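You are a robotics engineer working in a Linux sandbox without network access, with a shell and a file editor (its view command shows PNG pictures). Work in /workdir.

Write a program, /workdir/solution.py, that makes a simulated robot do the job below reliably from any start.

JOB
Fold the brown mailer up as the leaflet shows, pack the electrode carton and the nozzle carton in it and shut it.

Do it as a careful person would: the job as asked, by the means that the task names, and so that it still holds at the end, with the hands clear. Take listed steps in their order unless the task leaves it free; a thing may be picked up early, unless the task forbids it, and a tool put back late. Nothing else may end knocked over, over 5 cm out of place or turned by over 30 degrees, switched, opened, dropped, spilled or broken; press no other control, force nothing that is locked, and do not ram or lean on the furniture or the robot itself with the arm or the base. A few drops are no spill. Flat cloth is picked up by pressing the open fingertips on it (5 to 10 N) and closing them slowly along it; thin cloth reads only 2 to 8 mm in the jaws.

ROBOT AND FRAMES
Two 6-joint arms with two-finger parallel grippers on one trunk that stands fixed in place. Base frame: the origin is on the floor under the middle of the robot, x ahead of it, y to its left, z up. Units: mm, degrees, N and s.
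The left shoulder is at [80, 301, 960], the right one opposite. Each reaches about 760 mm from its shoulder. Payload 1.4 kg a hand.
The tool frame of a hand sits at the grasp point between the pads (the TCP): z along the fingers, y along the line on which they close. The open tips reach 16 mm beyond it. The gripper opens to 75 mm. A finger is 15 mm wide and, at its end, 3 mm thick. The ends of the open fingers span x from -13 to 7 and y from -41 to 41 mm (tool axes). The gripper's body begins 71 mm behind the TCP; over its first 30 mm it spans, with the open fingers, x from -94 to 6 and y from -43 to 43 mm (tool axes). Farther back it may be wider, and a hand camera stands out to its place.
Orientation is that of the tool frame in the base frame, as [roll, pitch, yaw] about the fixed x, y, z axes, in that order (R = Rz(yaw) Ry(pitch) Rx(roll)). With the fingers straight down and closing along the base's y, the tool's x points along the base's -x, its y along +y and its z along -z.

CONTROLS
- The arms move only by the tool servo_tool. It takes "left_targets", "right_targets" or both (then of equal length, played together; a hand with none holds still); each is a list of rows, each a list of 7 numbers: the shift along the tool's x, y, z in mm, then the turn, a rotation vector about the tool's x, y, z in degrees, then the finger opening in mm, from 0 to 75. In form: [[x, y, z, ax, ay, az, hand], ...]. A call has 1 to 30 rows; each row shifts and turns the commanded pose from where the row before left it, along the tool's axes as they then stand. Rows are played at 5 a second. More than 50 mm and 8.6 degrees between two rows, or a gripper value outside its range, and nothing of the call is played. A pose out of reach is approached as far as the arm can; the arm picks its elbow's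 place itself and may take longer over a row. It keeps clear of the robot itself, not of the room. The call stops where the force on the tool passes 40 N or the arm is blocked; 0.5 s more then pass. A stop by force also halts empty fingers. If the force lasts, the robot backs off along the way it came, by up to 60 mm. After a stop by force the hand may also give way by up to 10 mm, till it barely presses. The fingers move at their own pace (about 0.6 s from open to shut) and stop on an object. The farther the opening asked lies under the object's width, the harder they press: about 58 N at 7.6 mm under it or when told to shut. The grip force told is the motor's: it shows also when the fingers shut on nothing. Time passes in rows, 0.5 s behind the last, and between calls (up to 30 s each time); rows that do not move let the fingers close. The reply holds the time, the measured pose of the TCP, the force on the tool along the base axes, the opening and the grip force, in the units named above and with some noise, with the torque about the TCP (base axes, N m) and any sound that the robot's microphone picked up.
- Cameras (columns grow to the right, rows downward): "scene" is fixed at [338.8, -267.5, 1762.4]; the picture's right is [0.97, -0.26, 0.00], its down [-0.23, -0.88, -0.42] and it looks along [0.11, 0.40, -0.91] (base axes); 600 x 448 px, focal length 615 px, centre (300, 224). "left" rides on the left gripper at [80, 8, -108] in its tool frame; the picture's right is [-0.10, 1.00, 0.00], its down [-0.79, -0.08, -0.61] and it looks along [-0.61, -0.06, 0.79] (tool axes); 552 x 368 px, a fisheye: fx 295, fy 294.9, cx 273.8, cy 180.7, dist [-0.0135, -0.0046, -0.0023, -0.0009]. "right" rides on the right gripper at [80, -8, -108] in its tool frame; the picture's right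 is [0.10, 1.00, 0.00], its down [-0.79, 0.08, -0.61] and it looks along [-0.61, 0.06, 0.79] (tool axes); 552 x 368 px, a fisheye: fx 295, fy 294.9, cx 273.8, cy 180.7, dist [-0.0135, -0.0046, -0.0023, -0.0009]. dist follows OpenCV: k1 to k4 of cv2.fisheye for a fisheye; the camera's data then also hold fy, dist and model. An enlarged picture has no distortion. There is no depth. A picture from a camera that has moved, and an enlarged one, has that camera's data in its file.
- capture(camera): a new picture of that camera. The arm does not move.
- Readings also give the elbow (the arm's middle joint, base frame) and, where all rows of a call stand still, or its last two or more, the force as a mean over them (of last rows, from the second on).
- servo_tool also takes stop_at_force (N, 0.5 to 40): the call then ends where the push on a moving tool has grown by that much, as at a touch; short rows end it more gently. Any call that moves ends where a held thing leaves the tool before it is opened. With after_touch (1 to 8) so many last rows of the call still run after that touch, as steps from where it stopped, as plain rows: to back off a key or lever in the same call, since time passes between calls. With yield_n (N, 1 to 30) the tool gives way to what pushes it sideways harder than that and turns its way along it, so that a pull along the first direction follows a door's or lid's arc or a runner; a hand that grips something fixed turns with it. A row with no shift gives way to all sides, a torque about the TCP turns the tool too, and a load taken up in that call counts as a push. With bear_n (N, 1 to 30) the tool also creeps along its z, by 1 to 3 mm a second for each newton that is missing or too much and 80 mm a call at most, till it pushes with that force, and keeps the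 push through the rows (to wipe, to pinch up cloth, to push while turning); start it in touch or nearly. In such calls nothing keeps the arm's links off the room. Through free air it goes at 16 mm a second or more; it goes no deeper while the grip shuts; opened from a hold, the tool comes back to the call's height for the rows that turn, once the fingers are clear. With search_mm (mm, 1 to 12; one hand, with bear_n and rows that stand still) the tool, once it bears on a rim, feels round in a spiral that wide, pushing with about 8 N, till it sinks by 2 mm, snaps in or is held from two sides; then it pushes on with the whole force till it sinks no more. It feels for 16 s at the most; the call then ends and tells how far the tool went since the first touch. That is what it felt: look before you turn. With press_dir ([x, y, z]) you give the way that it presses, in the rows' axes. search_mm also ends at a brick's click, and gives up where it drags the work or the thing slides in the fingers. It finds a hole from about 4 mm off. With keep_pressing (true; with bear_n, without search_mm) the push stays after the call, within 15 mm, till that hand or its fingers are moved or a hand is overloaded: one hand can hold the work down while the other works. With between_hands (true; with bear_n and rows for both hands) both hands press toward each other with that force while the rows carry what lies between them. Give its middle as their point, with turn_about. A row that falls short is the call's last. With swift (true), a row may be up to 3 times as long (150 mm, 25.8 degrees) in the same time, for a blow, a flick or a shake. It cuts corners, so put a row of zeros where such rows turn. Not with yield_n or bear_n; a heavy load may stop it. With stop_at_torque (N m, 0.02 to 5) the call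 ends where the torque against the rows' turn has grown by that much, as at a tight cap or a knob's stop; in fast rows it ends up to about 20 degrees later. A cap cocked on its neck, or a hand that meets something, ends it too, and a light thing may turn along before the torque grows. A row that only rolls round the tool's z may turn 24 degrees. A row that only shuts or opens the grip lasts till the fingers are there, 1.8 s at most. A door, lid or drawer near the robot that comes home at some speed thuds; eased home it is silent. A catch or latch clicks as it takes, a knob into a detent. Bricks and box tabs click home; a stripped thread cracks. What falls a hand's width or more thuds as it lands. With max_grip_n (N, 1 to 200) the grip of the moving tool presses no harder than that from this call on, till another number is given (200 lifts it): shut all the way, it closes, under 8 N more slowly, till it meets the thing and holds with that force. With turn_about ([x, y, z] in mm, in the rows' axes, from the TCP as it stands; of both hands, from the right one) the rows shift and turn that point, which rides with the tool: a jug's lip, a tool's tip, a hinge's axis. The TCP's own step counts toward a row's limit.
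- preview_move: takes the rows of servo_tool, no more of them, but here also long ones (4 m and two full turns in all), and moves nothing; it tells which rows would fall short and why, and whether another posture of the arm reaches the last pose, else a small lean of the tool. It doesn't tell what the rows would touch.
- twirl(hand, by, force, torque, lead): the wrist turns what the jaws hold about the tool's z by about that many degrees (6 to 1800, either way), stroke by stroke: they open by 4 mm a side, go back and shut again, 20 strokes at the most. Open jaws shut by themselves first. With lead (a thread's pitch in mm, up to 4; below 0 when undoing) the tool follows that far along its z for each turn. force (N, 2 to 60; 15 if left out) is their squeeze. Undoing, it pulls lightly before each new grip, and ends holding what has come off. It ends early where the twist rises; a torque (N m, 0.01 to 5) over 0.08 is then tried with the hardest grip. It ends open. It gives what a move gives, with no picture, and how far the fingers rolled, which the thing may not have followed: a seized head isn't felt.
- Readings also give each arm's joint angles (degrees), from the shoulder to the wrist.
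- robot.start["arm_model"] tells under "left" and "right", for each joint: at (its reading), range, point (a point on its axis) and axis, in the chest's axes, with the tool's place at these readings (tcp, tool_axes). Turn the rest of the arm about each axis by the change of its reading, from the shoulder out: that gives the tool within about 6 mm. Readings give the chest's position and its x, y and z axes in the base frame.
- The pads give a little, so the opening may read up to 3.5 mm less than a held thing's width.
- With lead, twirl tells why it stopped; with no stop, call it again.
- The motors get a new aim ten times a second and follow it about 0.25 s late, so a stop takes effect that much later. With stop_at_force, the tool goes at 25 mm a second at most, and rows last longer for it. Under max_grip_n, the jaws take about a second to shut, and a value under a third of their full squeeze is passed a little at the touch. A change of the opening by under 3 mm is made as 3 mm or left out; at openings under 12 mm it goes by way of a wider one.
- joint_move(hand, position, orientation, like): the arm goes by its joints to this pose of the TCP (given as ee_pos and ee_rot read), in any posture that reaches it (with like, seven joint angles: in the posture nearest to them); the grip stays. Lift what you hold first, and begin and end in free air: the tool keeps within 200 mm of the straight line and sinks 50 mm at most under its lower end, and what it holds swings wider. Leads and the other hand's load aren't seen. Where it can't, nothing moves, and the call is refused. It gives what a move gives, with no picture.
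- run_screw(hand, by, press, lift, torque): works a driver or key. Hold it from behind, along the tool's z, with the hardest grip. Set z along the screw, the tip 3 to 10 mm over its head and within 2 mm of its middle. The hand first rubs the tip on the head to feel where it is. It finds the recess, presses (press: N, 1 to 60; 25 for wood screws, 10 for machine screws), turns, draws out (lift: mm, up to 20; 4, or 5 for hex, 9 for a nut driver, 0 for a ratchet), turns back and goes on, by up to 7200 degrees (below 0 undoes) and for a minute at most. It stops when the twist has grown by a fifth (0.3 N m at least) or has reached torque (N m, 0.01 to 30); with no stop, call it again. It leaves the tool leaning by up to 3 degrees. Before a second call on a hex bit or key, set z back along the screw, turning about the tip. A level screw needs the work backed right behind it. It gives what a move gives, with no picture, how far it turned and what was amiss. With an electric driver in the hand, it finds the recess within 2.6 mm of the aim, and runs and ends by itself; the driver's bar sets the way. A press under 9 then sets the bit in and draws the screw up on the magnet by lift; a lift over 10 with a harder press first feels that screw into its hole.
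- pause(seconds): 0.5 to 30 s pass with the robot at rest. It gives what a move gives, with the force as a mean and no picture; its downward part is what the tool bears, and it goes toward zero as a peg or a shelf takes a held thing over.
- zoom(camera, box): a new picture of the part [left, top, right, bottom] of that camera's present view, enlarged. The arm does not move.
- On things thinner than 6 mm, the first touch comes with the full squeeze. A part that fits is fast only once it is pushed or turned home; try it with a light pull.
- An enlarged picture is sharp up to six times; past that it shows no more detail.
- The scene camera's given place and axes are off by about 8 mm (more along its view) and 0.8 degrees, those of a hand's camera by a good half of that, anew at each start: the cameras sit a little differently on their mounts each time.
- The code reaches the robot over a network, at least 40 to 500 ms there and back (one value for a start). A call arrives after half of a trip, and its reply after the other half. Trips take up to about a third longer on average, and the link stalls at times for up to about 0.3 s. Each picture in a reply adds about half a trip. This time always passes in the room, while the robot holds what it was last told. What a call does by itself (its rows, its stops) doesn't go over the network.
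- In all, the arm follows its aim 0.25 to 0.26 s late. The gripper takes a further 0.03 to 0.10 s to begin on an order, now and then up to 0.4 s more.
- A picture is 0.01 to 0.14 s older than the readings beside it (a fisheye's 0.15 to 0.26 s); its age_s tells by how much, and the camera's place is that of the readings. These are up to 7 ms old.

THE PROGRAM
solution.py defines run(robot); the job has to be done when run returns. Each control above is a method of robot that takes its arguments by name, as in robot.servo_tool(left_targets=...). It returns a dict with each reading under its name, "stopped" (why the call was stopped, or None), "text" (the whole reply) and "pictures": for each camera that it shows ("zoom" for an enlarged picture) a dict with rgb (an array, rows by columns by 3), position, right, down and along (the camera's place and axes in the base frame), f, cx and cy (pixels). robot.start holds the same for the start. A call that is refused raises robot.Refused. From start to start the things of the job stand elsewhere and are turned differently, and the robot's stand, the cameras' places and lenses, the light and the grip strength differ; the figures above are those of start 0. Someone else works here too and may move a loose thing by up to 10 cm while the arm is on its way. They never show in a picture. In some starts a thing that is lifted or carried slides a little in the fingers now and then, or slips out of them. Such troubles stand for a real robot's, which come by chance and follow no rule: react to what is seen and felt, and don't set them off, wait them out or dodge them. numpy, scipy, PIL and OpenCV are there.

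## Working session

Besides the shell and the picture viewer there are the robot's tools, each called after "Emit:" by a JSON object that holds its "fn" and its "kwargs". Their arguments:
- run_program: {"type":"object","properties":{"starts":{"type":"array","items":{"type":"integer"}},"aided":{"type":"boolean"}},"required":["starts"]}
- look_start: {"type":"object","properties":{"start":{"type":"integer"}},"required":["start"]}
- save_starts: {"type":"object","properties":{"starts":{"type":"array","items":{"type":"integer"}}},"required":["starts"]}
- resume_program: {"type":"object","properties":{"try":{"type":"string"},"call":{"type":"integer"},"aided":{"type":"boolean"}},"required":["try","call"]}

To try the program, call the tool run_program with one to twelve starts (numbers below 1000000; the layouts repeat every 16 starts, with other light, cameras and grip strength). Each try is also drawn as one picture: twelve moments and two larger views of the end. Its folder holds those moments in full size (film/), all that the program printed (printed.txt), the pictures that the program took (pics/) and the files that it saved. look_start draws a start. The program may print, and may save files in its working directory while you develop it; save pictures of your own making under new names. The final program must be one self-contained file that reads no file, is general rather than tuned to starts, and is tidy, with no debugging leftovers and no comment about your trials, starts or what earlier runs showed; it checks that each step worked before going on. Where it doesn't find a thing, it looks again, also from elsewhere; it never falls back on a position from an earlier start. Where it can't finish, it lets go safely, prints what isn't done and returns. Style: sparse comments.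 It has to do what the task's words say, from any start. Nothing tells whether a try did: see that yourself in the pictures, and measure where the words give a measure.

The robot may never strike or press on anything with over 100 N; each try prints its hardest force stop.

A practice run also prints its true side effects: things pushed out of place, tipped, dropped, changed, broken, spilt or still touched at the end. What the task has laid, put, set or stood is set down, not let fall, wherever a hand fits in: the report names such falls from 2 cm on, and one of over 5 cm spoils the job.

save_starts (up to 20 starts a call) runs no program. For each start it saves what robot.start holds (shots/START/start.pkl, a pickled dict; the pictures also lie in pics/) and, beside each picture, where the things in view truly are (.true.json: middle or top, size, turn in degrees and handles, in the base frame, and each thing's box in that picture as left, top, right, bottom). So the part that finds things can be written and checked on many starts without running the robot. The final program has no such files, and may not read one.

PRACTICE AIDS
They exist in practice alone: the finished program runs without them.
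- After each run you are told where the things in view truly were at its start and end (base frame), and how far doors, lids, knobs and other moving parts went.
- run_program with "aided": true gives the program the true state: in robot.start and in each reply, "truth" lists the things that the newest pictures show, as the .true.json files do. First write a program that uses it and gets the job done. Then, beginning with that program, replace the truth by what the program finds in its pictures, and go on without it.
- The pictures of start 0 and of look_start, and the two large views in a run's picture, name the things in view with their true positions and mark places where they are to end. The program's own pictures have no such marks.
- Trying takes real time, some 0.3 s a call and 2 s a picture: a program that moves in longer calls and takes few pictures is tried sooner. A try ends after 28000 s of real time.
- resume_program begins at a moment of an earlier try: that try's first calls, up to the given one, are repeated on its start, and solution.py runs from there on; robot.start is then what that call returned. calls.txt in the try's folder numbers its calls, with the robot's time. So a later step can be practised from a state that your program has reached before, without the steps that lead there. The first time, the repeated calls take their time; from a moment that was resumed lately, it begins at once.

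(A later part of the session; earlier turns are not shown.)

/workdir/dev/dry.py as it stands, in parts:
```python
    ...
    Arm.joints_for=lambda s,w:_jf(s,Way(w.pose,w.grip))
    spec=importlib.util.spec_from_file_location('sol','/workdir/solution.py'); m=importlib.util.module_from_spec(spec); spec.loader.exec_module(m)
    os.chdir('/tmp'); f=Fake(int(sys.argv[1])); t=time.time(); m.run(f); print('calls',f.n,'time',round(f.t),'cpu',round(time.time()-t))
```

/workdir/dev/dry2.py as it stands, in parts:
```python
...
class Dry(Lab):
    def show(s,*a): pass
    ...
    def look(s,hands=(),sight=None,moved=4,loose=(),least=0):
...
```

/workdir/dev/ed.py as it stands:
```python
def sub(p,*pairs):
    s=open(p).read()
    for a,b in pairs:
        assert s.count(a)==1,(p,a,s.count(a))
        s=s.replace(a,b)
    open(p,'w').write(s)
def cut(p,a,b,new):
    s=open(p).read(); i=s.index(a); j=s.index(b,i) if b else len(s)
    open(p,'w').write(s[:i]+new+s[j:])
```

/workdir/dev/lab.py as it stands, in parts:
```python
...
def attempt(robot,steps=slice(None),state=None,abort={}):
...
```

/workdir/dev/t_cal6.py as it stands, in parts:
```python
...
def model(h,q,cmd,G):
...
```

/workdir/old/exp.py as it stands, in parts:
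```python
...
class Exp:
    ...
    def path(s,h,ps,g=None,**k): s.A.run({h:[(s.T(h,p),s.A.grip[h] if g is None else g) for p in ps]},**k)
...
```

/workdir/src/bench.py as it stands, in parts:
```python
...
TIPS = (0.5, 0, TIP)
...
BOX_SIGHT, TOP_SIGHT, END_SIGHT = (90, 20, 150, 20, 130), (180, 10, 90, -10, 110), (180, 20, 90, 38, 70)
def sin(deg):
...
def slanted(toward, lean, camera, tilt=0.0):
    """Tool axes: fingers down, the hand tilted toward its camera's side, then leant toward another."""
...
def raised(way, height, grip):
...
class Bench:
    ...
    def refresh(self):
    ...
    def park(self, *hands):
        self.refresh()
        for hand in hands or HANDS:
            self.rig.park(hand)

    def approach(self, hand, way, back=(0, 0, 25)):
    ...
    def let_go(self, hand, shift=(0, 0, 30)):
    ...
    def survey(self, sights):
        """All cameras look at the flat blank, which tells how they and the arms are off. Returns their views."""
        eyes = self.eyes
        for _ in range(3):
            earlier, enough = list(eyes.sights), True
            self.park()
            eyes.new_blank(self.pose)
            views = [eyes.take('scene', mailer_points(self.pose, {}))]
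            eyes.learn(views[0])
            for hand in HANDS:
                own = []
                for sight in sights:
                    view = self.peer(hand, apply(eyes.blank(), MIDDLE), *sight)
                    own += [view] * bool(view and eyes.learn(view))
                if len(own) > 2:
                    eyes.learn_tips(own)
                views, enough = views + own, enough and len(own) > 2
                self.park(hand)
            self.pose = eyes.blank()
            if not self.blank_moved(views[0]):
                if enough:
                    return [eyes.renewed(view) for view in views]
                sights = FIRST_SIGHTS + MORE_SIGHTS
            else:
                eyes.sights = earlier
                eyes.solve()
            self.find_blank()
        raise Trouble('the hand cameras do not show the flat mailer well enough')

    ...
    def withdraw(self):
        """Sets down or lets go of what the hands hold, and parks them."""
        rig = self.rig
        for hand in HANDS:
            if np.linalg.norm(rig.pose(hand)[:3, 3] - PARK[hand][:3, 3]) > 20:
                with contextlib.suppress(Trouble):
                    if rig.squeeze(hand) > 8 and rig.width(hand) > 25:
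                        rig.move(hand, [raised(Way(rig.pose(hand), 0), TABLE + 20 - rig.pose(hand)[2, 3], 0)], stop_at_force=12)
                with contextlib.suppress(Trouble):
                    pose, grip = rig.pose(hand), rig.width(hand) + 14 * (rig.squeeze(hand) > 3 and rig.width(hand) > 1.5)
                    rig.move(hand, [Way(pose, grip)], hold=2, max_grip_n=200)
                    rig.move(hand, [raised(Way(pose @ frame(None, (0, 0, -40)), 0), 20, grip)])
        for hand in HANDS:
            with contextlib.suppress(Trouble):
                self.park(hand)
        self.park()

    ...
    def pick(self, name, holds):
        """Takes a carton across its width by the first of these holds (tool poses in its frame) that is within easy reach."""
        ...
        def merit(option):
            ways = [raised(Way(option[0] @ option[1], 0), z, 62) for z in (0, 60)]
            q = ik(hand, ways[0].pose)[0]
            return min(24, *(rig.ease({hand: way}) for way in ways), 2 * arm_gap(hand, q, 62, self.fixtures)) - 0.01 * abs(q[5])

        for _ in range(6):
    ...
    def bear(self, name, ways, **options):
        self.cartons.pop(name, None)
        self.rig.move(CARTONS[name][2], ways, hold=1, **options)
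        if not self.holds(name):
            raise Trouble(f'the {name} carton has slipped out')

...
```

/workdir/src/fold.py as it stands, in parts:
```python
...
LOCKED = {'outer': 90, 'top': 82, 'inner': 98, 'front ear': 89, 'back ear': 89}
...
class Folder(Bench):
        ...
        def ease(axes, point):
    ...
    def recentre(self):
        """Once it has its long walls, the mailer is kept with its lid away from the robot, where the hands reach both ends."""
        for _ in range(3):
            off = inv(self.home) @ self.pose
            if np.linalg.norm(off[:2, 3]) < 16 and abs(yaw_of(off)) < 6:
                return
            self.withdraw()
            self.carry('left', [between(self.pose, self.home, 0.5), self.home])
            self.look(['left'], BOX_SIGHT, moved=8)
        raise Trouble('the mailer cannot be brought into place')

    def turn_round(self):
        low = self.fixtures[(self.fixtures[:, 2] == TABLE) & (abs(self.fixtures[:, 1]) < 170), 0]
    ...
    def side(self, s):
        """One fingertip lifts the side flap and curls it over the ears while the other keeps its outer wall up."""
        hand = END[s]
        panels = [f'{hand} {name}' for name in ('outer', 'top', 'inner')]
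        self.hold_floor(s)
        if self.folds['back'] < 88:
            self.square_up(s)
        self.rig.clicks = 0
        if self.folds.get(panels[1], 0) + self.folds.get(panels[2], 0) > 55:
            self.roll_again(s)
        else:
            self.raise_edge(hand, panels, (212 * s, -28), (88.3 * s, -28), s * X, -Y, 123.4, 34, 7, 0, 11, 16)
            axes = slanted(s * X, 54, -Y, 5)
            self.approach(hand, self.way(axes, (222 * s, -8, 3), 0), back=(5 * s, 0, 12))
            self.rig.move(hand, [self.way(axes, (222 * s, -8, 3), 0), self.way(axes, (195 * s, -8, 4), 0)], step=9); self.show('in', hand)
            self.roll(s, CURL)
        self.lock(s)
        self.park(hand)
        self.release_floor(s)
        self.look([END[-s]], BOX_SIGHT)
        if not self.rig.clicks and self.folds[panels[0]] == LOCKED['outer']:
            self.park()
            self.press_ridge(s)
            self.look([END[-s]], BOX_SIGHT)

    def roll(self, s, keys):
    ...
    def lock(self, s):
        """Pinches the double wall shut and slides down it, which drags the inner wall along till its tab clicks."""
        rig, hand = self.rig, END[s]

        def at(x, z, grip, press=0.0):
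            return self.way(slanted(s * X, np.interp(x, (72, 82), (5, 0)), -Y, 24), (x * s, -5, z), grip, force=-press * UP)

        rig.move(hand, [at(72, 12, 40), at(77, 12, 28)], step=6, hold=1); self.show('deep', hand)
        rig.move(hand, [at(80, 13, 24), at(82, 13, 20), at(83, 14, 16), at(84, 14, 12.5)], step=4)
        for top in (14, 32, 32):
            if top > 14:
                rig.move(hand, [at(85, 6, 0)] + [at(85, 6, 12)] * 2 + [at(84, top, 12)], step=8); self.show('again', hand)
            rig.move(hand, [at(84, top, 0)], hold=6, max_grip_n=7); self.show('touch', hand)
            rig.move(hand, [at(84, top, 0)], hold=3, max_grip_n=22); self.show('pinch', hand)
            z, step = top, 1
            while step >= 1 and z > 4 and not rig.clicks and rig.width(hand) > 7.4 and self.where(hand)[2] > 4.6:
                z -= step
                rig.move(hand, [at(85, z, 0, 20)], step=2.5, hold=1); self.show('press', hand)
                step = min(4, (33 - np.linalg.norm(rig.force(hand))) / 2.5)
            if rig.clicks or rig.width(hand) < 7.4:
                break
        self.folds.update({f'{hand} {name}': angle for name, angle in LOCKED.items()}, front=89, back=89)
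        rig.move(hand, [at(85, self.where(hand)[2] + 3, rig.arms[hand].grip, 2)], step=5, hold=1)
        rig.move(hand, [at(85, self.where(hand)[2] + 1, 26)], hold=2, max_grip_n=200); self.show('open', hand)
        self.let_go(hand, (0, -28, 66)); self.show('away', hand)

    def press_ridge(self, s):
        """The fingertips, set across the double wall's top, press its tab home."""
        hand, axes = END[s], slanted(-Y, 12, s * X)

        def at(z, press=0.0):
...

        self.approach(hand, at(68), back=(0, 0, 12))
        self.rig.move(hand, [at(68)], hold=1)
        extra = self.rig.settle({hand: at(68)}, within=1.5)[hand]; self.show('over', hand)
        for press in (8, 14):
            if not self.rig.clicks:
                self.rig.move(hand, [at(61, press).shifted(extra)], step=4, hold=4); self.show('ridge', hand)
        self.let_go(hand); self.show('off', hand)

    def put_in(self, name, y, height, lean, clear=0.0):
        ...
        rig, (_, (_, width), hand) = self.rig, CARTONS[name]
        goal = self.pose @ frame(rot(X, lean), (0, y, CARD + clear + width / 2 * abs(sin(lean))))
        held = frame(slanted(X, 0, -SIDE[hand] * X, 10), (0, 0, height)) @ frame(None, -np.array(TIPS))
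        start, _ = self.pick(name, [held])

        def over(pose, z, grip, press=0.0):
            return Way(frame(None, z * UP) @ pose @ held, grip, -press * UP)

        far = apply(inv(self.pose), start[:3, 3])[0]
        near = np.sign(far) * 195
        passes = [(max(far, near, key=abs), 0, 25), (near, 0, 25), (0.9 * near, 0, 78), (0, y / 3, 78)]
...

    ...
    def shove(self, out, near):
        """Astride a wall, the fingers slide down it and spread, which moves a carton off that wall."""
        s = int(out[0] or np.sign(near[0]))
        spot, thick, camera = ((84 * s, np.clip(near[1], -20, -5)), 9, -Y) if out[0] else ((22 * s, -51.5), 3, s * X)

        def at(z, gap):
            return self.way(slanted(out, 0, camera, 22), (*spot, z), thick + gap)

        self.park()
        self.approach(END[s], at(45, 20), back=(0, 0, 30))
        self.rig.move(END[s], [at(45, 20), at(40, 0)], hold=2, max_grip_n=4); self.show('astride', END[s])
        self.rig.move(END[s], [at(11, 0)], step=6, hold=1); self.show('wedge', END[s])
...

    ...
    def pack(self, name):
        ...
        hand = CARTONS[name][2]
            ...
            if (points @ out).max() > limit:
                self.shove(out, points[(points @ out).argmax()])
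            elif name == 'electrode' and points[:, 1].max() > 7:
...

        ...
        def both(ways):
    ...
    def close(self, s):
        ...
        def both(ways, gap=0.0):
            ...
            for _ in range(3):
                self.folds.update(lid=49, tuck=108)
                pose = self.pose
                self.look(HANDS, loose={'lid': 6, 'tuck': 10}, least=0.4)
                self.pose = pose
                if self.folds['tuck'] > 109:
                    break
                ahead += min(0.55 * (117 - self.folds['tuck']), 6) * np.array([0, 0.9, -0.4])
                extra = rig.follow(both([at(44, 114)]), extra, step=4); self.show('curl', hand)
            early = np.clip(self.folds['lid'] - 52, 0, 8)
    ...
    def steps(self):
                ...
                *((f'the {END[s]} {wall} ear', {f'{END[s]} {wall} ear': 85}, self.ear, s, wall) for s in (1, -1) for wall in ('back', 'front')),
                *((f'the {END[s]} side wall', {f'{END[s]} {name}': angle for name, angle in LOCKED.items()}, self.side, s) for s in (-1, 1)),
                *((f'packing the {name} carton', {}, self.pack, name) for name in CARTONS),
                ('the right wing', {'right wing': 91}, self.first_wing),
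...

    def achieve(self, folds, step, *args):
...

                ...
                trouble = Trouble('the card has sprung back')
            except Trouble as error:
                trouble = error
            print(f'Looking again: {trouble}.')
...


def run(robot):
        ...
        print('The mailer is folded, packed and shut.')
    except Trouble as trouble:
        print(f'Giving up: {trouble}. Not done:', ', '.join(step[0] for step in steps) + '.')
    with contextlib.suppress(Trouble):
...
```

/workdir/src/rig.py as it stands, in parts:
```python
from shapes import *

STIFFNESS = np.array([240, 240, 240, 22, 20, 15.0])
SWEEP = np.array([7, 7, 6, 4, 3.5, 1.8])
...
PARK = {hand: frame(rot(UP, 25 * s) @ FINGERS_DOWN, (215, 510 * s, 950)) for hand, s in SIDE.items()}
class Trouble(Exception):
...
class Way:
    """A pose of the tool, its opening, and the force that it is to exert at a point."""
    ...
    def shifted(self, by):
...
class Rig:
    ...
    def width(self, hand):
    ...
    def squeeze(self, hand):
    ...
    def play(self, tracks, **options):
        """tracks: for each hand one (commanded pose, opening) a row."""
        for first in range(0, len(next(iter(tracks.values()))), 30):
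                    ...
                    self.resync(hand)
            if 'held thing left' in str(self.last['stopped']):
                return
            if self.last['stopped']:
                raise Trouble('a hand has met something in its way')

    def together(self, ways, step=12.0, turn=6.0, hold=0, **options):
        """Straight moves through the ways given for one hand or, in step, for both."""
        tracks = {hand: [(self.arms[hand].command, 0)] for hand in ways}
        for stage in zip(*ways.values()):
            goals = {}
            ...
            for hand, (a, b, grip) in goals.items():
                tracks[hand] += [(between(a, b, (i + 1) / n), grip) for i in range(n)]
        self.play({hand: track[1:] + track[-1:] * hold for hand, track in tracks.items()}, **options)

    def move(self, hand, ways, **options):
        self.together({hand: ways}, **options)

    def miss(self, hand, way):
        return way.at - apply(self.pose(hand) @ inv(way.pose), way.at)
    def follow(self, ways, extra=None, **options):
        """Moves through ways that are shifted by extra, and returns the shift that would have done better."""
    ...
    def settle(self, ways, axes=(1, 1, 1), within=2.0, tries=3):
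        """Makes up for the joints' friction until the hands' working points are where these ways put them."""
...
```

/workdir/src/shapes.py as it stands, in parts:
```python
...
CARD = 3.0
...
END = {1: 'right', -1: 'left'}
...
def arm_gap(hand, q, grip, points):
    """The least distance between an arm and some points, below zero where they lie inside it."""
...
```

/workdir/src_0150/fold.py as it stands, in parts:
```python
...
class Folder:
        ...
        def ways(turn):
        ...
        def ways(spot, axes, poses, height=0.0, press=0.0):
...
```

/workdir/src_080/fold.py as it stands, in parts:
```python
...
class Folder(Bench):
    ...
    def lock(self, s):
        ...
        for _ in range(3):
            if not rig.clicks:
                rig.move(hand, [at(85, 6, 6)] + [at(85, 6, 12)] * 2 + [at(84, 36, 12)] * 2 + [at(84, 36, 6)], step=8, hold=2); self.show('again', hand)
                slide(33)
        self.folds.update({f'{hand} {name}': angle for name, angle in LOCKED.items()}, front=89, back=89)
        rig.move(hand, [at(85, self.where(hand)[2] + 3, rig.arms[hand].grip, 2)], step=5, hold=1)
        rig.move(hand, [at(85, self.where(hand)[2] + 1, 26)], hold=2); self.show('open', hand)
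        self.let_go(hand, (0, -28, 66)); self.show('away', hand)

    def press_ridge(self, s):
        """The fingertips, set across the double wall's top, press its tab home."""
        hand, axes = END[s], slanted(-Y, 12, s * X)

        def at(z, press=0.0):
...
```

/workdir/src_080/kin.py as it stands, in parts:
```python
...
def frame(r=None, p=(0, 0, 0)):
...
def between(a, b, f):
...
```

```bash
cd /workdir; python3 - <<'E'
import sys; sys.path.insert(0,'dev')
from ed import *
sub('src/rig.py',
('''        """tracks: for each hand one (commanded pose, opening) a row."""''','''        """tracks: for each hand one (commanded pose, opening) a row. Returns the row at which something left the fingers, if any."""'''),
("""            if 'held thing left' in str(self.last['stopped']):
                return
""","""            if 'held thing left' in str(self.last['stopped']):
                return first + int((re.findall(r'row (\\d+)', self.last['stopped']) or [1])[0])
"""),
("""    def together(self, ways, step=12.0, turn=6.0, hold=0, **options):
        \"\"\"Straight moves through the ways given for one hand or, in step, for both.\"\"\"
        tracks = {hand: [(self.arms[hand].command, 0)] for hand in ways}
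""","""    def together(self, ways, step=12.0, turn=6.0, hold=0, carrying=False, **options):
        \"\"\"Straight moves through the ways given for one hand or, in step, for both.\"\"\"
        tracks, ends = {hand: [(self.arms[hand].command, 0)] for hand in ways}, [0]
"""),
("""                tracks[hand] += [(between(a, b, (i + 1) / n), grip) for i in range(n)]
        self.play({hand: track[1:] + track[-1:] * hold for hand, track in tracks.items()}, **options)
""","""                tracks[hand] += [(between(a, b, (i + 1) / n), grip) for i in range(n)]
            ends.append(ends[-1] + n)
        row = self.play({hand: track[1:] + track[-1:] * hold for hand, track in tracks.items()}, **options)
        if row and not carrying:
            done = np.searchsorted(ends[1:-1], row)
            self.together({hand: track[done:] for hand, track in ways.items()}, step, turn, hold, **options)
"""),
("from shapes import *\n","from shapes import *\nimport re\n"))
sub('src/bench.py',
("""        for hand in HANDS:
            if np.linalg.norm(rig.pose(hand)[:3, 3] - PARK[hand][:3, 3]) > 20:
""","""        for hand in sorted(HANDS, key=rig.width, reverse=True):
            if np.linalg.norm(rig.pose(hand)[:3, 3] - PARK[hand][:3, 3]) > 20:
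"""),
("""                    pose, grip = rig.pose(hand), rig.width(hand) + 14 * (rig.squeeze(hand) > 3 and rig.width(hand) > 1.5)
                    rig.move(hand, [Way(pose, grip)], hold=2, max_grip_n=200)
                    rig.move(hand, [raised(Way(pose @ frame(None, (0, 0, -40)), 0), 20, grip)])
""","""                    pose, astride = rig.pose(hand), rig.width(hand) > 1.5
                    way = Way(pose, rig.width(hand) + 18 * astride)
                    clear = raised(Way(pose @ frame(None, (0, 0, -40)), 0), 20, way.grip)
                    rig.move(hand, [way], hold=2, max_grip_n=200)
                    rig.move(hand, [clear, Way(clear.pose, 75 * astride)], hold=3)
"""),
('''"""Sets down or lets go of what the hands hold, and parks them."""''','''"""Sets down or lets go of what the hands hold, and parks them. A shut hand, which may hold the mailer down, leaves last."""'''),
("""            return min(24, *(rig.ease({hand: way}) for way in ways), 2 * arm_gap(hand, q, 62, self.fixtures)) - 0.01 * abs(q[5])
""","""            room = min(24, *(rig.ease({hand: way}) for way in ways), 2 * arm_gap(hand, q, 62, self.fixtures))
            return room - 0.01 * abs(q[5]) - np.clip(0.5 * (8 - arm_gap(hand, q, 62, tall)), 0, max(0, room - 4))
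"""),
("""            self.refresh()
            options = [(self.cartons""","""            self.refresh()
            tall = rig.things[rig.things[:, 2] > TABLE + 20]
            options = [(self.cartons"""),
("ways, hold=1, **options)\n        if not self.holds","ways, hold=1, carrying=True, **options)\n        if not self.holds"))
sub('src/fold.py',
("""        self.rig.clicks = 0
        if self.folds.get(panels[1]""","""        if self.folds.get(panels[1]"""),
("""        self.look([END[-s]], BOX_SIGHT)
        if not self.rig.clicks and self.folds[panels[0]] == LOCKED['outer']:
            self.park()
            self.press_ridge(s)
            self.look([END[-s]], BOX_SIGHT)
""","""        self.look([END[-s]], BOX_SIGHT)
"""),
("""        self.let_go(hand, (0, -28, 66)); self.show('away', hand)
""","""        self.let_go(hand, (0, -28, 66)); self.show('away', hand)
"""),
('''"""The fingertips, set across the double wall's top, press its tab home."""''','''"""If the double wall's tab has not clicked, the fingertips, set across the wall's top, press it home."""'''),
("""        self.approach(hand, at(68), back=(0, 0, 12))
        self.rig.move(hand, [at(68)], hold=1)
        extra = self.rig.settle({hand: at(68)}, within=1.5)[hand]; self.show('over', hand)
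        for press in (8, 14):
            if not self.rig.clicks:
                self.rig.move(hand, [at(61, press).shifted(extra)], step=4, hold=4); self.show('ridge', hand)
        self.let_go(hand); self.show('off', hand)
""","""        if not rig.clicks:
            self.park()
            self.approach(hand, at(68), back=(0, 0, 12))
            rig.move(hand, [at(68)], hold=1)
            extra = rig.settle({hand: at(68)}, within=1.5)[hand]; self.show('over', hand)
            for press in (8, 14, 20):
                if not rig.clicks:
                    rig.move(hand, [at(61, press).shifted(extra)], step=4, hold=4); self.show('ridge', hand)
            self.let_go(hand); self.show('off', hand)
            self.look([END[-s]], BOX_SIGHT)
        rig.clicks = 0
"""),
("        hand, axes = END[s], slanted(-Y, 12, s * X)\n","        rig, hand, axes = self.rig, END[s], slanted(-Y, 12, s * X)\n"),
("""                *((f'the {END[s]} side wall', {f'{END[s]} {name}': angle for name, angle in LOCKED.items()}, self.side, s) for s in (-1, 1)),
""","""                *(step for s in (-1, 1) for step in (
                    (f'the {END[s]} side wall', {f'{END[s]} {name}': angle for name, angle in LOCKED.items()}, self.side, s),
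                    (f'the {END[s]} tab', {}, self.press_ridge, s))),
"""),
("""        goal = self.pose @ frame(rot(X, lean), (0, y, CARD + clear + width / 2 * abs(sin(lean))))
        held = frame(slanted(X, 0, -SIDE[hand] * X, 10), (0, 0, height)) @ frame(None, -np.array(TIPS))
        start, _ = self.pick(name, [held])
""","""        held = frame(slanted(X, 0, -SIDE[hand] * X, 10), (0, 0, height)) @ frame(None, -np.array(TIPS))
        start, _ = self.pick(name, [held])
        before = self.pose
        self.look(moved=12, least=0.5)
        if np.linalg.norm(before[:3, 3] - self.pose[:3, 3]) < 6:
            self.pose = before
        goal = self.pose @ frame(rot(X, lean), (0, y, CARD + clear + width / 2 * abs(sin(lean))))
"""),
("""        spot, thick, camera = ((84 * s, np.clip(near[1], -20, -5)), 9, -Y) if out[0] else ((22 * s, -51.5), 3, s * X)

        def at(z, gap):
            return self.way(slanted(out, 0, camera, 22), (*spot, z), thick + gap)
""","""        spot, shut, thick, camera = ((84 * s, np.clip(near[1], -20, 20)), 0, 9, -Y) if out[0] else ((22 * s, -51.5), 3, 3, s * X)

        def at(z, gap):
            return self.way(slanted(out, 0, camera, np.interp(spot[1], (-5, 20), (22, 37))), (*spot, z), thick + gap if gap else shut)
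"""),
("[at(45, 20), at(40, 0)], hold=2, max_grip_n=4)","[at(45, 20), at(40, 0)], hold=6, max_grip_n=4)"),
("self.shove(out, points[(points @ out).argmax()])","self.shove(out, points[points @ out > (points @ out).max() - 5].mean(0))"),
("""            for _ in range(3):
                self.folds.update(lid=49, tuck=108)
                pose = self.pose
                self.look(HANDS, loose={'lid': 6, 'tuck': 10}, least=0.4)
                self.pose = pose
                if self.folds['tuck'] > 109:
                    break
                ahead += min(0.55 * (117 - self.folds['tuck']), 6) * np.array([0, 0.9, -0.4])
                extra = rig.follow(both([at(44, 114)]), extra, step=4); self.show('curl', hand)
""","""            self.folds.update(lid=49, tuck=108)
            pose = self.pose
            self.look(HANDS, loose={'lid': 6, 'tuck': 10}, least=0.4)
            self.pose = pose
            if self.folds['lid'] < 38:
                raise Trouble('the lid does not come down')
            ahead += np.clip((111 - self.folds['tuck']) / 2.2, -4, 7) * np.array([0, 0.9, -0.4])
"""))
E
cat dev/dry2.py | head -60; cat dev/o_wing3.py
```

```text
import sys; sys.path.insert(0,'/workdir/dev')
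from lab import *
from dry import Fake,_jf
import io,contextlib
Arm.joints_for=lambda s,w:_jf(s,Way(w.pose,w.grip))
class Dry(Lab):
    def show(s,*a): pass
    def learn(s): pass
    def find_blank(s):
        s.pose=true_pose(s.TT); s.park()
    def take_stock(s):
        for n in CARTONS:
            t=thing(s.TT,n+' carton') or thing(s.T2,n+' carton'); s.cartons[n]=planar(*t['centre'][:2],t['yaw'])
        s.fixtures=s.FX
    def survey(s,sights):
        for h in HANDS:
            got=[bool(s.peer(h,apply(s.pose,MIDDLE),*g)) for g in sights]; s.park(h)
            if not all(got): print('DRY: sights',h,got)
        return []
    def spot_carton(s,*a): return True
    def holds(s,n): return True
    def lock(s,k): Lab.lock(s,k); s.rig.clicks=1
    def contents(s,h):
        s.look([h],TOP_SIGHT); s.k=getattr(s,'k',0)+1
        return {n:(np.array([[(0,9,0),(20,-46,0),(-20,-46,0),(72,-20,0),(-72,-10,0),(0,0,0)][s.k-1]],float),1) for n in CARTONS}
    def look(s,hands=(),sight=None,moved=4,loose=(),least=0):
        if len(s.views(hands,sight,moved))<1+len(hands): print('DRY: no peer')
        if "tuck" in loose and len(loose)==2: s.folds.update(tuck=105)
        elif loose: s.folds[list(loose)[0]]=14 if len(loose)==1 else 6
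    def spot_carton(s,*a): return True
    def views(s,*a): return Folder.views(s,*a)
if __name__=='__main__':
    import json,bench
    EDGE={0:309,1:261,2:309,3:309,4:309,5:150,6:210,7:309,8:150,9:210,10:309,11:261}
    os.chdir('/tmp')
    for st in map(int,sys.argv[1:]):
        f=Fake(st); start=pickle.load(open(f'/workdir/shots/{st}/start.pkl','rb')); TT=[]
        for c in ('scene','left','right'):
            j=json.load(open(f'/workdir/shots/{st}/pics/000_{c}.true.json')); TT+=j if isinstance(j,list) else j['things']
        J=begin(f,cls=Dry); J.TT=J.T2=TT; pic=start['pictures']['scene']
        sv=glob.glob(f'/workdir/runs/064_start{st+16}/survey.pkl'); r=start
        if sv: D=pickle.load(open(sv[0],'rb')); pic=D['scene']['pictures']['scene']; r=D['parked']; J.T2=D['scene']['truth']
        v=View(pic,camera_pose(pic),(0,0,0),SHELF_PARTS+[p for h in HANDS for p in arm_parts(h,ik(h,read_pose(r,h))[0],75)]); v.balance(table_cast(v))
        J.X0=float(os.environ.get('X0',0)); J.FX=J.fixtures; J.pose=true_pose(TT); J.take_stock(); J.FX=find_obstacles(v,np.concatenate([mailer_points(J.pose,{})]+[carton_points(*i) for i in J.cartons.items()]))
        e=EDGE.get(st) or find_edge([v],J.pose); bench.find_edge=lambda *a:e; J.eyes.take=lambda *a:1
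        print('== start',st,'edge',e,'foot',J.FX[abs(J.FX[:,1])<170][:,0].min()); t=time.time()
        for what,*step in J.steps():
            out=io.StringIO()
            try:
                with contextlib.redirect_stdout(out): J.achieve(*step)
            except Trouble as x: print(out.getvalue(),what,'TROUBLE',x); break
            notes=[l.replace('DRY: ','') for l in out.getvalue().split('\n') if l.startswith(('DRY','TURN','Looking'))]
            if notes: print(what,round(f.t),*notes)
        print('cpu',round(time.time()-t))
from opt import *
F={**{k:90 for k in PANELS if k not in('floor','lid','tuck','left wing','right wing')},'lid':0}; J.folds=F
name='right wing'
for X0 in (395,420):
  M=planar(X0,0,-90); print(X0)
  for az in (8,14,20):
    for lean in (55,65,75):
        print(az,lean,[int(ik('right',M@frame(None,(25,3,8))@J.behind(name,{name:0},(110,170),stance(az,lean,cam),12).pose)[1]) for cam in range(-160,61,20)])
```

```bash
cd /workdir; sed -i 's/(72,-20,0),(-72,-10,0),(0,0,0)/(72,29,0),(-72,29,0),(0,0,0)/' dev/dry2.py; python3 - <<'E'
import sys; sys.path.insert(0,'dev')
from ed import *
sub('dev/dry2.py',("s.folds.update(tuck=105)","s.folds.update(tuck=105,lid=50)"))
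E
(timeout 560 python3 dev/dry2.py 1 > /tmp/a.txt 2>&1 &  timeout 560 python3 dev/dry2.py 6 > /tmp/b.txt 2>&1; wait); cat /tmp/a.txt /tmp/b.txt | cut -c1-250
```

```text
== start 1 edge 261 foot 696.0
laying the mailer out 140 drag {'table': -7} drag {'table': -7}
the right front ear 348 park {'limit': 4}
the left side wall 461 lock {'other': 11}
the right side wall 525 lock {'other': 11}
packing the nozzle carton 717 peer {'limit': 4} peer {'limit': 4}
the left wing and the tuck flap 843 bend_tuck {'other': 9}
cpu 39
== start 6 edge 210 foot 627.0
laying the mailer out 155 drag {'table': -8} drag {'table': -7} drag {'table': -7}
the back wall 242 approach {'limit': 4}
the front wall 278 approach {'limit': 3}
turning the mailer 312 approach {'limit': 3} park {'limit': 4}
the left side wall 476 lock {'other': 11}
the right side wall 540 lock {'other': 11}
the left wing and the tuck flap 858 bend_tuck {'other': 9}
cpu 47
```

```bash
cd /workdir; cat src/kin.py; cat src/shapes.py; sed -n 152,232p src/see.py
```

```text
import numpy as np
from scipy.spatial.transform import Rotation as Ro

HANDS = ('left', 'right')
SIDE = {'left': 1.0, 'right': -1.0}
TABLE = 740.0
Q_LO = np.array([-148, -88, 2, -88, 2, -118.0])
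Q_HI = np.array([173, 118, 175, 88, 178, 118.0])
Q_REF = np.array([0, 0, 90, 90, 90, 0.0])
UP = np.array([0, 0, 1.0])


def log(*words):
    print(*words)


def unit(v):
    v = np.asarray(v, float)
    return v / np.linalg.norm(v)


def rot(axis, deg):
    x, y, z = axis
    k = np.array([[0, -z, y], [z, 0, -x], [-y, x, 0.0]])
    a = np.radians(deg)
    return np.eye(3) + np.sin(a) * k + (1 - np.cos(a)) * (k @ k)


def frame(r=None, p=(0, 0, 0)):
    t = np.eye(4)
    if r is not None:
        t[:3, :3] = r
    t[:3, 3] = p
    return t


def inv(t):
    return frame(t[:3, :3].T, -t[:3, :3].T @ t[:3, 3])


def apply(t, p):
    return np.asarray(p, float) @ t[:3, :3].T + t[:3, 3]


def about(point, axis, deg):
    r = rot(axis, deg)
    return frame(r, np.asarray(point, float) - r @ point)


def twist(v):
    return frame(Ro.from_rotvec(v[3:6], degrees=True).as_matrix(), v[:3])


def untwist(t):
    return np.r_[t[:3, 3], Ro.from_matrix(t[:3, :3]).as_rotvec(degrees=True)]


def planar(x, y, yaw, z=TABLE):
    return frame(rot(UP, yaw), (x, y, z))


def yaw_of(t):
    return np.degrees(np.arctan2(t[1, 0], t[0, 0]))


def wrap(a, period=360.0):
    return (a + period / 2) % period - period / 2


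def joint_axes(hand):
    s = SIDE[hand]
    points = np.array([[60, 0, 919], [80, 0, 960], [80, 0, 1224], [325, 0, 1284],
                       [364.5, 0, 1210], [325, 0, 1174.7]]) + [0, 300 * s, 0]
    axes = np.array([[0, 0, -s], [0, 1, 0], [0, 1, 0], [0, 1, 0], [s, 0, 0], [0, 0, s]])
    return points, axes, frame(np.diag([-1, 1, -1.0]), (281, 300 * s, 1043.7))


def fk(hand, q, full=False):
    points, axes, tool = joint_axes(hand)
    t, ps, axs = np.eye(4), [], []
    for p, a, d in zip(points, axes, q - Q_REF):
        ps.append(apply(t, p))
        axs.append(t[:3, :3] @ a)
        t = t @ about(p, a, d)
    return (t @ tool, np.array(ps), np.array(axs)) if full else t @ tool


def ik(hand, t):
    """Elbow-up joint angles for a tool pose, and the margin (degrees) to the nearest limit."""
    s = SIDE[hand]
    r = t[:3, :3]
    wrist = apply(t, (-44, 0, -166.3)) - (60, 300 * s, 960)
    heading = np.degrees(np.arctan2(wrist[1], wrist[0]))
    m = rot(UP, -heading) @ r @ np.diag([-1, 1, -1.0])
    pitch, roll, spin = Ro.from_matrix(m).as_euler('YXZ', degrees=True)
    u = np.hypot(wrist[0], wrist[1]) - 20 + 74 * np.sin(np.radians(pitch))
    v = wrist[2] + 74 * np.cos(np.radians(pitch))
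    d, fore = np.hypot(u, v), np.hypot(245, 60)
    c = (d * d - 264 ** 2 - fore ** 2) / (2 * 264 * fore)
    bend = np.arccos(np.clip(c, -1, 1))
    q2 = np.degrees(np.arctan2(u, v) - np.arctan2(fore * np.sin(bend), 264 + fore * np.cos(bend)))
    q3 = np.degrees(bend) + 13.76
    q = np.array([-s * heading, q2, q3, 180 + pitch - q2 - q3, 90 + s * roll, s * spin])
    return q, joint_margin(q) - max(0.0, d - 264 - fore)


def joint_margin(q):
    return min((q - Q_LO).min(), (Q_HI - q).min(), q[2] - 30)


def joints(reply, hand):
    return np.array(reply[hand + '_joint angles'], float)[[0, 1, 3, 4, 5, 6]]


def read_pose(reply, hand):
    return frame(Ro.from_euler('xyz', reply[hand + '_ee_rot'], degrees=True).as_matrix(),
                 reply[hand + '_ee_pos'])


def between(a, b, f):
    turn = Ro.from_matrix(a[:3, :3].T @ b[:3, :3]).as_rotvec()
    return frame(a[:3, :3] @ Ro.from_rotvec(turn * f).as_matrix(), a[:3, 3] + f * (b[:3, 3] - a[:3, 3]))


def aim(along, back):
    """Tool axes with the fingers along one direction and the camera side toward another."""
    z = unit(along)
    x = unit(np.asarray(back, float) - z * (z @ back))
    return np.column_stack([x, np.cross(z, x), z])


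def jacobian(hand, q, point):
    """Metres of a point's motion, and turn, for each radian of each joint."""
    _, p, a = fk(hand, q, True)
    return np.vstack([np.cross(a, (point - p) / 1000).T, a.T])
from kin import *
import cv2
from scipy.spatial import ConvexHull

# The blank's frame: origin under the middle of its floor, x along the long side, y toward the lid.
CARD = 3.0
EAR = [(85, 55.2), (129, 55.2), (132.7, 59), (132.7, 93), (108, 107.4), (85, 109.3)]
WING = [(76.8, 113.5), (86, 115), (95, 119), (104, 125.5), (113, 135.5), (121, 146), (127.7, 156.5),
        (127.7, 187), (76.8, 204.7)]
INNER = [(154, -49), (211.7, -46), (211.7, -10), (214.7, -8), (214.7, 8), (211.7, 10), (211.7, 46), (154, 49)]
END = {1: 'right', -1: 'left'}


def mirrored(half):
    return half + [(-x, y) for x, y in half[::-1]]


def make_panels():
    """name: (parent, a point of its crease, the crease's axis, outline in the flat blank), parents first."""
    panels = {
        'floor': (None, None, None, mirrored([(88.3, -51.5), (88.3, 51.5)])),
        'front': ('floor', (0, -51.5), (-1, 0),
                  mirrored([(3, -100.7), (8.5, -104.5), (11, -111), (85, -111), (85, -51.5)])),
        'back': ('floor', (0, 51.5), (1, 0), mirrored([(85, 51.5), (85, 109.8)])),
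        'lid': ('back', (0, 109.8), (1, 0), mirrored([(76.8, 109.8), (76.8, 210)])),
        'tuck': ('lid', (0, 210), (1, 0),
                 mirrored([(73, 210), (73, 241), (71.4, 249), (66.8, 256), (60, 260.6), (52, 262.2)])),
    }
    for s, end in END.items():
        for name, parent, x, outline in (
                ('front ear', 'front', 85, [(x, -y) for x, y in EAR[::-1]]),
                ('back ear', 'back', 85, EAR),
                ('wing', 'lid', 76.8, WING),
                ('outer', 'floor', 88.3, [(88.3, -53.3), (147.3, -53.3), (147.3, 53.3), (88.3, 53.3)]),
                ('top', end + ' outer', 147.3, [(147.3, -49.3), (154, -49), (154, 49), (147.3, 49.3)]),
                ('inner', end + ' top', 154, INNER)):
            panels[f'{end} {name}'] = (parent, (s * x, 0), (0, -s), [(s * a, b) for a, b in outline][::s])
    return {k: (p, c, a, np.array(o, float)) for k, (p, c, a, o) in panels.items()}


PANELS = make_panels()


def panel_frames(pose, folds):
    """Where each panel's flat-blank coordinates lie once the creases are folded by these angles."""
    out = {}
    for name, (parent, crease, axis, _) in PANELS.items():
        out[name] = pose if parent is None else out[parent] @ about((*crease, CARD / 2), (*axis, 0), folds.get(name, 0))
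    return out


def level(points, z):
    return np.column_stack([points, np.full(len(points), float(z))])


def fill(outline, step):
    """Points on and inside a polygon."""
    rim = [a + (b - a) * f for a, b in zip(outline, np.roll(outline, -1, 0))
           for f in np.arange(0, 1, 1 / np.ceil(np.linalg.norm(b - a) / step))]
    lo, hi = outline.min(0), outline.max(0)
    grid = np.mgrid[lo[0]:hi[0]:step, lo[1]:hi[1]:step].reshape(2, -1).T
    contour = outline.astype(np.float32)
    return np.array(rim + [p for p in grid if cv2.pointPolygonTest(contour, tuple(p), True) > step / 3])


PANEL_POINTS = {name: level(fill(p[3], 7.0), CARD / 2) for name, p in PANELS.items()}


def mailer_points(pose, folds):
    return np.concatenate([apply(t, PANEL_POINTS[name]) for name, t in panel_frames(pose, folds).items()])


def block(x0, x1, y0, y1, z0, z1):
    return np.array([(x, y, z) for x in (x0, x1) for y in (y0, y1) for z in (z0, z1)], float)


def faces(corners):
    return np.unique(ConvexHull(corners).equations.round(5), axis=0)


def shell(x0, x1, y0, y1, z0, z1, step):
    """Points on the faces of a block."""
    axes = [np.linspace(a, b, int((b - a) / step) + 2) for a, b in ((x0, x1), (y0, y1), (z0, z1))]
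    p = np.stack(np.meshgrid(*axes), -1).reshape(-1, 3)
    return p[((p == (x0, y0, z0)) | (p == (x1, y1, z1))).any(1)]


TIP = 16.0
FINGER_RINGS = [block(x, 6.5, 0, thick, z, z) for z, x, thick in
                ((TIP, -5.5, 3), (-7, -28, 6), (-29, -53, 14), (-54, -94, 24), (-71, -94, 24))]
FINGER = [np.concatenate(pair) for pair in zip(FINGER_RINGS, FINGER_RINGS[1:])]
BODY = {hand: [block(-94, 6, -43, 43, -95, -71), block(-94, -74, -15, 15, -125, -95),
               block(-20, 80, 8 * s - 5, 8 * s + 5, -127, -117), block(70, 101, 8 * s - 15, 8 * s + 15, -137, -100)]
        for hand, s in SIDE.items()}
FINGER_FACES = [faces(part) for part in FINGER]
BODY_FACES = {hand: [faces(part) for part in parts] for hand, parts in BODY.items()}
SHELF = np.r_[shell(60, 160, -410, 410, 830, 893, 20), shell(-60, 20, -120, 120, 893, 1300, 60)]


def links(hand, q):
    """The tool's pose and the arm behind the gripper as capsules (end, end, radius)."""
    tool, p, a = fk(hand, q, True)
    wrist = apply(tool, (-44, 0, -166.3))
    ahead = a[4] * SIDE[hand]
    knee = p[2] + 50 * unit(np.cross(p[3] - p[2], a[2]))
    return tool, [(apply(tool, (-44, 0, -115)), wrist, 31), (wrist, wrist + 70 * ahead, 34),
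                  (p[3] - 15 * a[3], p[3] + 15 * a[3], 38), (p[3], wrist + 55 * ahead, 25), (knee, p[3], 38),
                  (p[2] - 20 * a[2], p[2] + 20 * a[2], 52)]


def finger_gap(tool, grip, points):
    local = (points - tool[:3, 3]) @ tool[:3, :3]
    local[:, 1] = abs(local[:, 1]) - grip / 2
    return np.min([(local @ f[:, :3].T + f[:, 3]).max(1) for f in FINGER_FACES], 0)


def arm_gap(hand, q, grip, points):
    """The least distance between an arm and some points, below zero where they lie inside it."""
    tool, capsules = links(hand, q)
    gap = np.inf
    for a, b, radius in capsules:
        along = np.clip((points - a) @ (b - a) / ((b - a) @ (b - a)), 0, 1)
        gap = min(gap, np.linalg.norm(points - a - along[:, None] * (b - a), axis=1).min() - radius)
    local = (points - tool[:3, 3]) @ tool[:3, :3]
    near = (abs(local - (0, 0, -60)) < (150, 110, 130)).all(1)
    if near.any():
        gap = min(gap, finger_gap(tool, grip, points[near]).min(),
                  *((local[near] @ f[:, :3].T + f[:, 3]).max(1).min() for f in BODY_FACES[hand]))
    return min(gap, 50.0)


def hand_corners(hand, grip):
    finger = np.concatenate(FINGER_RINGS)[::2] + (0, grip / 2, 0)
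    return np.concatenate([finger, finger * (1, -1, 1)] + BODY[hand])


def height_over_table(hand, q, grip):
    tool, capsules = links(hand, q)
    return min(apply(tool, hand_corners(hand, grip))[:, 2].min(), *(min(a[2], b[2]) - r for a, b, r in capsules)) - TABLE


BALL = np.array([unit(v) for v in np.mgrid[-1:2, -1:2, -1:2].reshape(3, -1).T if v.any()])


def arm_points(hand, q, grip, room=0.0):
    """Points that outline an arm, with some room round its links."""
    tool, capsules = links(hand, q)
    corners = hand_corners(hand, grip)
    halfway = [(corners[:-k] + corners[k:]) / 2 for k in (1, 2, 4)]
    balls = [a + (b - a) * f + (r + room) * BALL for a, b, r in capsules
             for f in np.linspace(0, 1, int(np.linalg.norm(b - a) / 35) + 2)]
    return np.concatenate([apply(tool, np.concatenate([corners] + halfway))] + balls)
class Fit:
    """The mailer's pose and folds, fitted to pictures. slack: how far the pose's six freedoms and the named folds may be off."""

    def __init__(self, views, pose, folds, slack, loose):
        self.views, self.start, self.rest, self.names = views, pose, folds, list(loose)
        self.slack = np.r_[slack, list(loose.values())].astype(float)
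        self.x = np.r_[np.zeros(6), [folds.get(name, 0) for name in loose]]
        self.prior = self.x.copy()

    def state(self, x=None):
        x = self.x if x is None else x
        return self.start @ twist(x), {**self.rest, **dict(zip(self.names, x[6:]))}

    def search(self, rounds=8, size=50):
        random, mean, spread = np.random.default_rng(0), self.x, np.diag(self.slack ** 2)
        for _ in range(rounds):
            tries = np.r_[[mean], random.multivariate_normal(mean, spread, size)]
            scores = [overlap(self.views, stacked(*self.state(x))) - 40 * (((x - self.prior) / self.slack) ** 2).sum() for x in tries]
            best = tries[np.argsort(scores)[::-1][:size // 6]]
            mean, spread = best[:size // 12].mean(0), 0.3 * spread + 0.7 * np.cov(best.T)
        self.x = mean
        return self

    def refine(self, reaches=(12, 8, 5, 3, 3), shake=0.001):
        """Draws the outline onto the edges nearby. Each camera's place may be off by shake."""
        size, shifts = len(self.x), np.zeros(3 * len(self.views))
        slack, homes = np.r_[self.slack, shifts + shake], [view.pose for view in self.views]
        for reach in reaches:
            frames = [stacked(*self.state(self.x + d)) for d in np.r_[[0 * self.x], 0.1 * np.eye(size)]]
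            found, misses = [], []
            for k, view in enumerate(self.views):
                view.pose = frame(None, shifts[3 * k:][:3]) @ homes[k]
                panel, local, normal, edge, outer = find_edges(view, frames[0], reach)
                points = [placed(f, panel, local) for f in frames]
                points += [points[0] - d[3 * k:][:3] for d in 0.1 * np.eye(len(shifts))]
                found.append((panel, local, normal, edge, outer))
                misses.append(((view.project(np.array(points)) - edge) * normal).sum(2))
                view.pose = homes[k]
            misses = np.concatenate(misses, axis=1)
            valid = np.isfinite(misses[0])
            miss, slopes, step = misses[0, valid], (misses[1:, valid] - misses[0, valid]).T / 0.1, 0 * slack
            for scale in np.linspace(reach / 2, max(0.8, reach / 5), 6):
                weight = 0.25 / (1 + ((miss + slopes @ step) / scale) ** 2) ** 2
                certainty = slopes.T * weight @ slopes + np.diag(slack ** -2)
                step = -np.linalg.solve(certainty, slopes.T * weight @ miss + np.r_[self.x - self.prior, shifts] / slack ** 2)
            self.x, shifts = self.x + step[:size], shifts + step[size:]
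        self.panel, self.local, self.normal, self.edge, self.outer = map(np.concatenate, zip(*found))
        self.met = valid.copy()
        self.met[valid] = abs(miss + slopes @ step) < 2
        self.doubt = np.sqrt(np.diag(np.linalg.inv(certainty)))[:size]
        return self

    def support(self):
        """The share of the visible outline that lies on edges in the pictures."""
        return self.met[self.outer].sum() / (self.outer.sum() + 4)

    def merit(self):
        return (2 * self.support() - 1) * self.outer.sum()


def fit_mailer(views, pose, folds, earlier, moved, loose):
    """The best fit, where folds that differ from the earlier ones may have come only part of the way."""
    def searched(pose, folds, moved, loose):
        slack = (moved, moved, 0.5, 0.3, 0.3, moved / 2.5)
        return Fit(views, pose, folds, slack, {**dict.fromkeys(folds, 3), **loose}).search(*(12, 120) * (moved > 20))

    made = {name: angle - earlier.get(name, 0) for name, angle in folds.items() if abs(angle - earlier.get(name, 0)) > 25}
    fits = [searched(pose, folds, moved, loose)]
    for names in sorted({tuple(made), *zip(made)} - {()}):
        found = fits[0].state()[0]
        states = [{**folds, **{name: folds[name] - f * made[name] for name in names}} for f in np.linspace(0, 1, 11)]
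        covers = [overlap(views, stacked(found, state)) for state in states]
        if max(covers) > covers[0] + 150:
            fits.append(searched(found, states[np.argmax(covers)], moved, dict.fromkeys(names, 10)))
    if moved > 20:
        fits = [searched(*fit.state(), 8, dict.fromkeys(made, 8)) for fit in fits]
    return max((fit.refine(shake=1.2) for fit in fits), key=lambda fit: fit.merit() + 15 * (fit is fits[0]))


def arm_parts(hand, q, grip, camera=True):
    """The arm as convex clouds of points."""
```

```bash
cd /workdir; cat > dev/build.py <<'E'
import re,sys,ast
HEAD='''"""Folds the brown mailer, packs the electrode and nozzle cartons and shuts it.

The flat blank is the calibration target for the cameras and arms. A jointed model of it is
fitted to the pictures after each step, and all moves are planned on that model.
Lengths are in mm, angles in degrees, forces in N.
"""
import contextlib
import itertools
import re

import cv2
import numpy as np
from scipy.spatial import ConvexHull, cKDTree
from scipy.spatial.transform import Rotation as Ro
'''
PARTS={'kin':'Frames and kinematics','shapes':'The shapes of the mailer and the arms','rig':'Moving the arms','see':'Finding things in pictures','eyes':'The cameras','bench':'Looking, picking and laying out','fold':'Folding, packing and shutting'}
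out=HEAD
for name,title in PARTS.items():
    s=open(f'/workdir/src/{name}.py').read()
    s=re.sub(r'^(from \S+ import .*|import .*)\n','',s,flags=re.M)
    s=re.sub(r'^def log\(.*\n.*\n\n\n','',s,flags=re.M)
    s=re.sub(r'; self\.show\(.*$','',s,flags=re.M)
    s=re.sub(r"^ *(self\.show(_found)?\(|(if k: )?log\(|print\('(edge at|carry)').*\n",'',s,flags=re.M)
    out+=f'\n\n# --- {title}\n\n'+s.strip('\n')+'\n'
out=out.replace('import Rotation as Ro\n\n\n#','import Rotation as Ro\n\n#')
tree=ast.parse(out)
names=[n.name for n in ast.walk(tree) if isinstance(n,(ast.FunctionDef,ast.ClassDef))]+[t.id for n in tree.body if isinstance(n,ast.Assign) for t in ast.walk(n.targets[0]) if isinstance(t,ast.Name)]
print('unused:',[n for n in set(names) if len(re.findall(r'\b'+n+r'\b',out))<2],'left:',re.findall(r'.*(?:\bshow\(|[^.]\blog\(|print\().*',out))
print(len(out.split('\n')),'lines; longest',max(map(len,out.split('\n'))))
open(sys.argv[1] if len(sys.argv)>1 else '/workdir/solution.py','w').write(out)
E
python3 - <<'E'
import sys; sys.path.insert(0,'/workdir/dev')
from ed import *
sub('/workdir/src/fold.py',("            except Trouble as error:\n","            except (Trouble, ValueError) as error:\n"),("    except Trouble as trouble:\n        print(f'Giving","    except (Trouble, ValueError) as trouble:\n        print(f'Giving"))
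E
python3 dev/build.py /tmp/sol.py; grep -n "joints(" dev/*.py src/*.py | head -5; grep -n "doubt" dev/*.py src/*.py | head -4
cat > solution.py <<'E'
import sys; sys.path.insert(0,'/workdir/dev')
from lab import *
AB={2:['lock:deep/r'],1:['lock:pinch'],7:['drop:over'],9:['x']}
def run(robot): attempt(robot,abort=AB)
E
```

```text
unused: [] left: ["            print(f'Looking again: {trouble}.')", "        print('The mailer is folded, packed and shut.')", "        print(f'Giving up: {trouble}. Not done:', ', '.join(step[0] for step in steps) + '.')"]
1965 lines; longest 159
dev/t_cal.py:48:        print(d['h'],n,round(e,2),'dTCP',apply(E,tcp)-tcp,'rot',untwist(E)[3:],joints(d['r'],d['h']))
src/kin.py:111:def joints(reply, hand):
src/see.py:201:        self.doubt = np.sqrt(np.diag(np.linalg.inv(certainty)))[:size]
```

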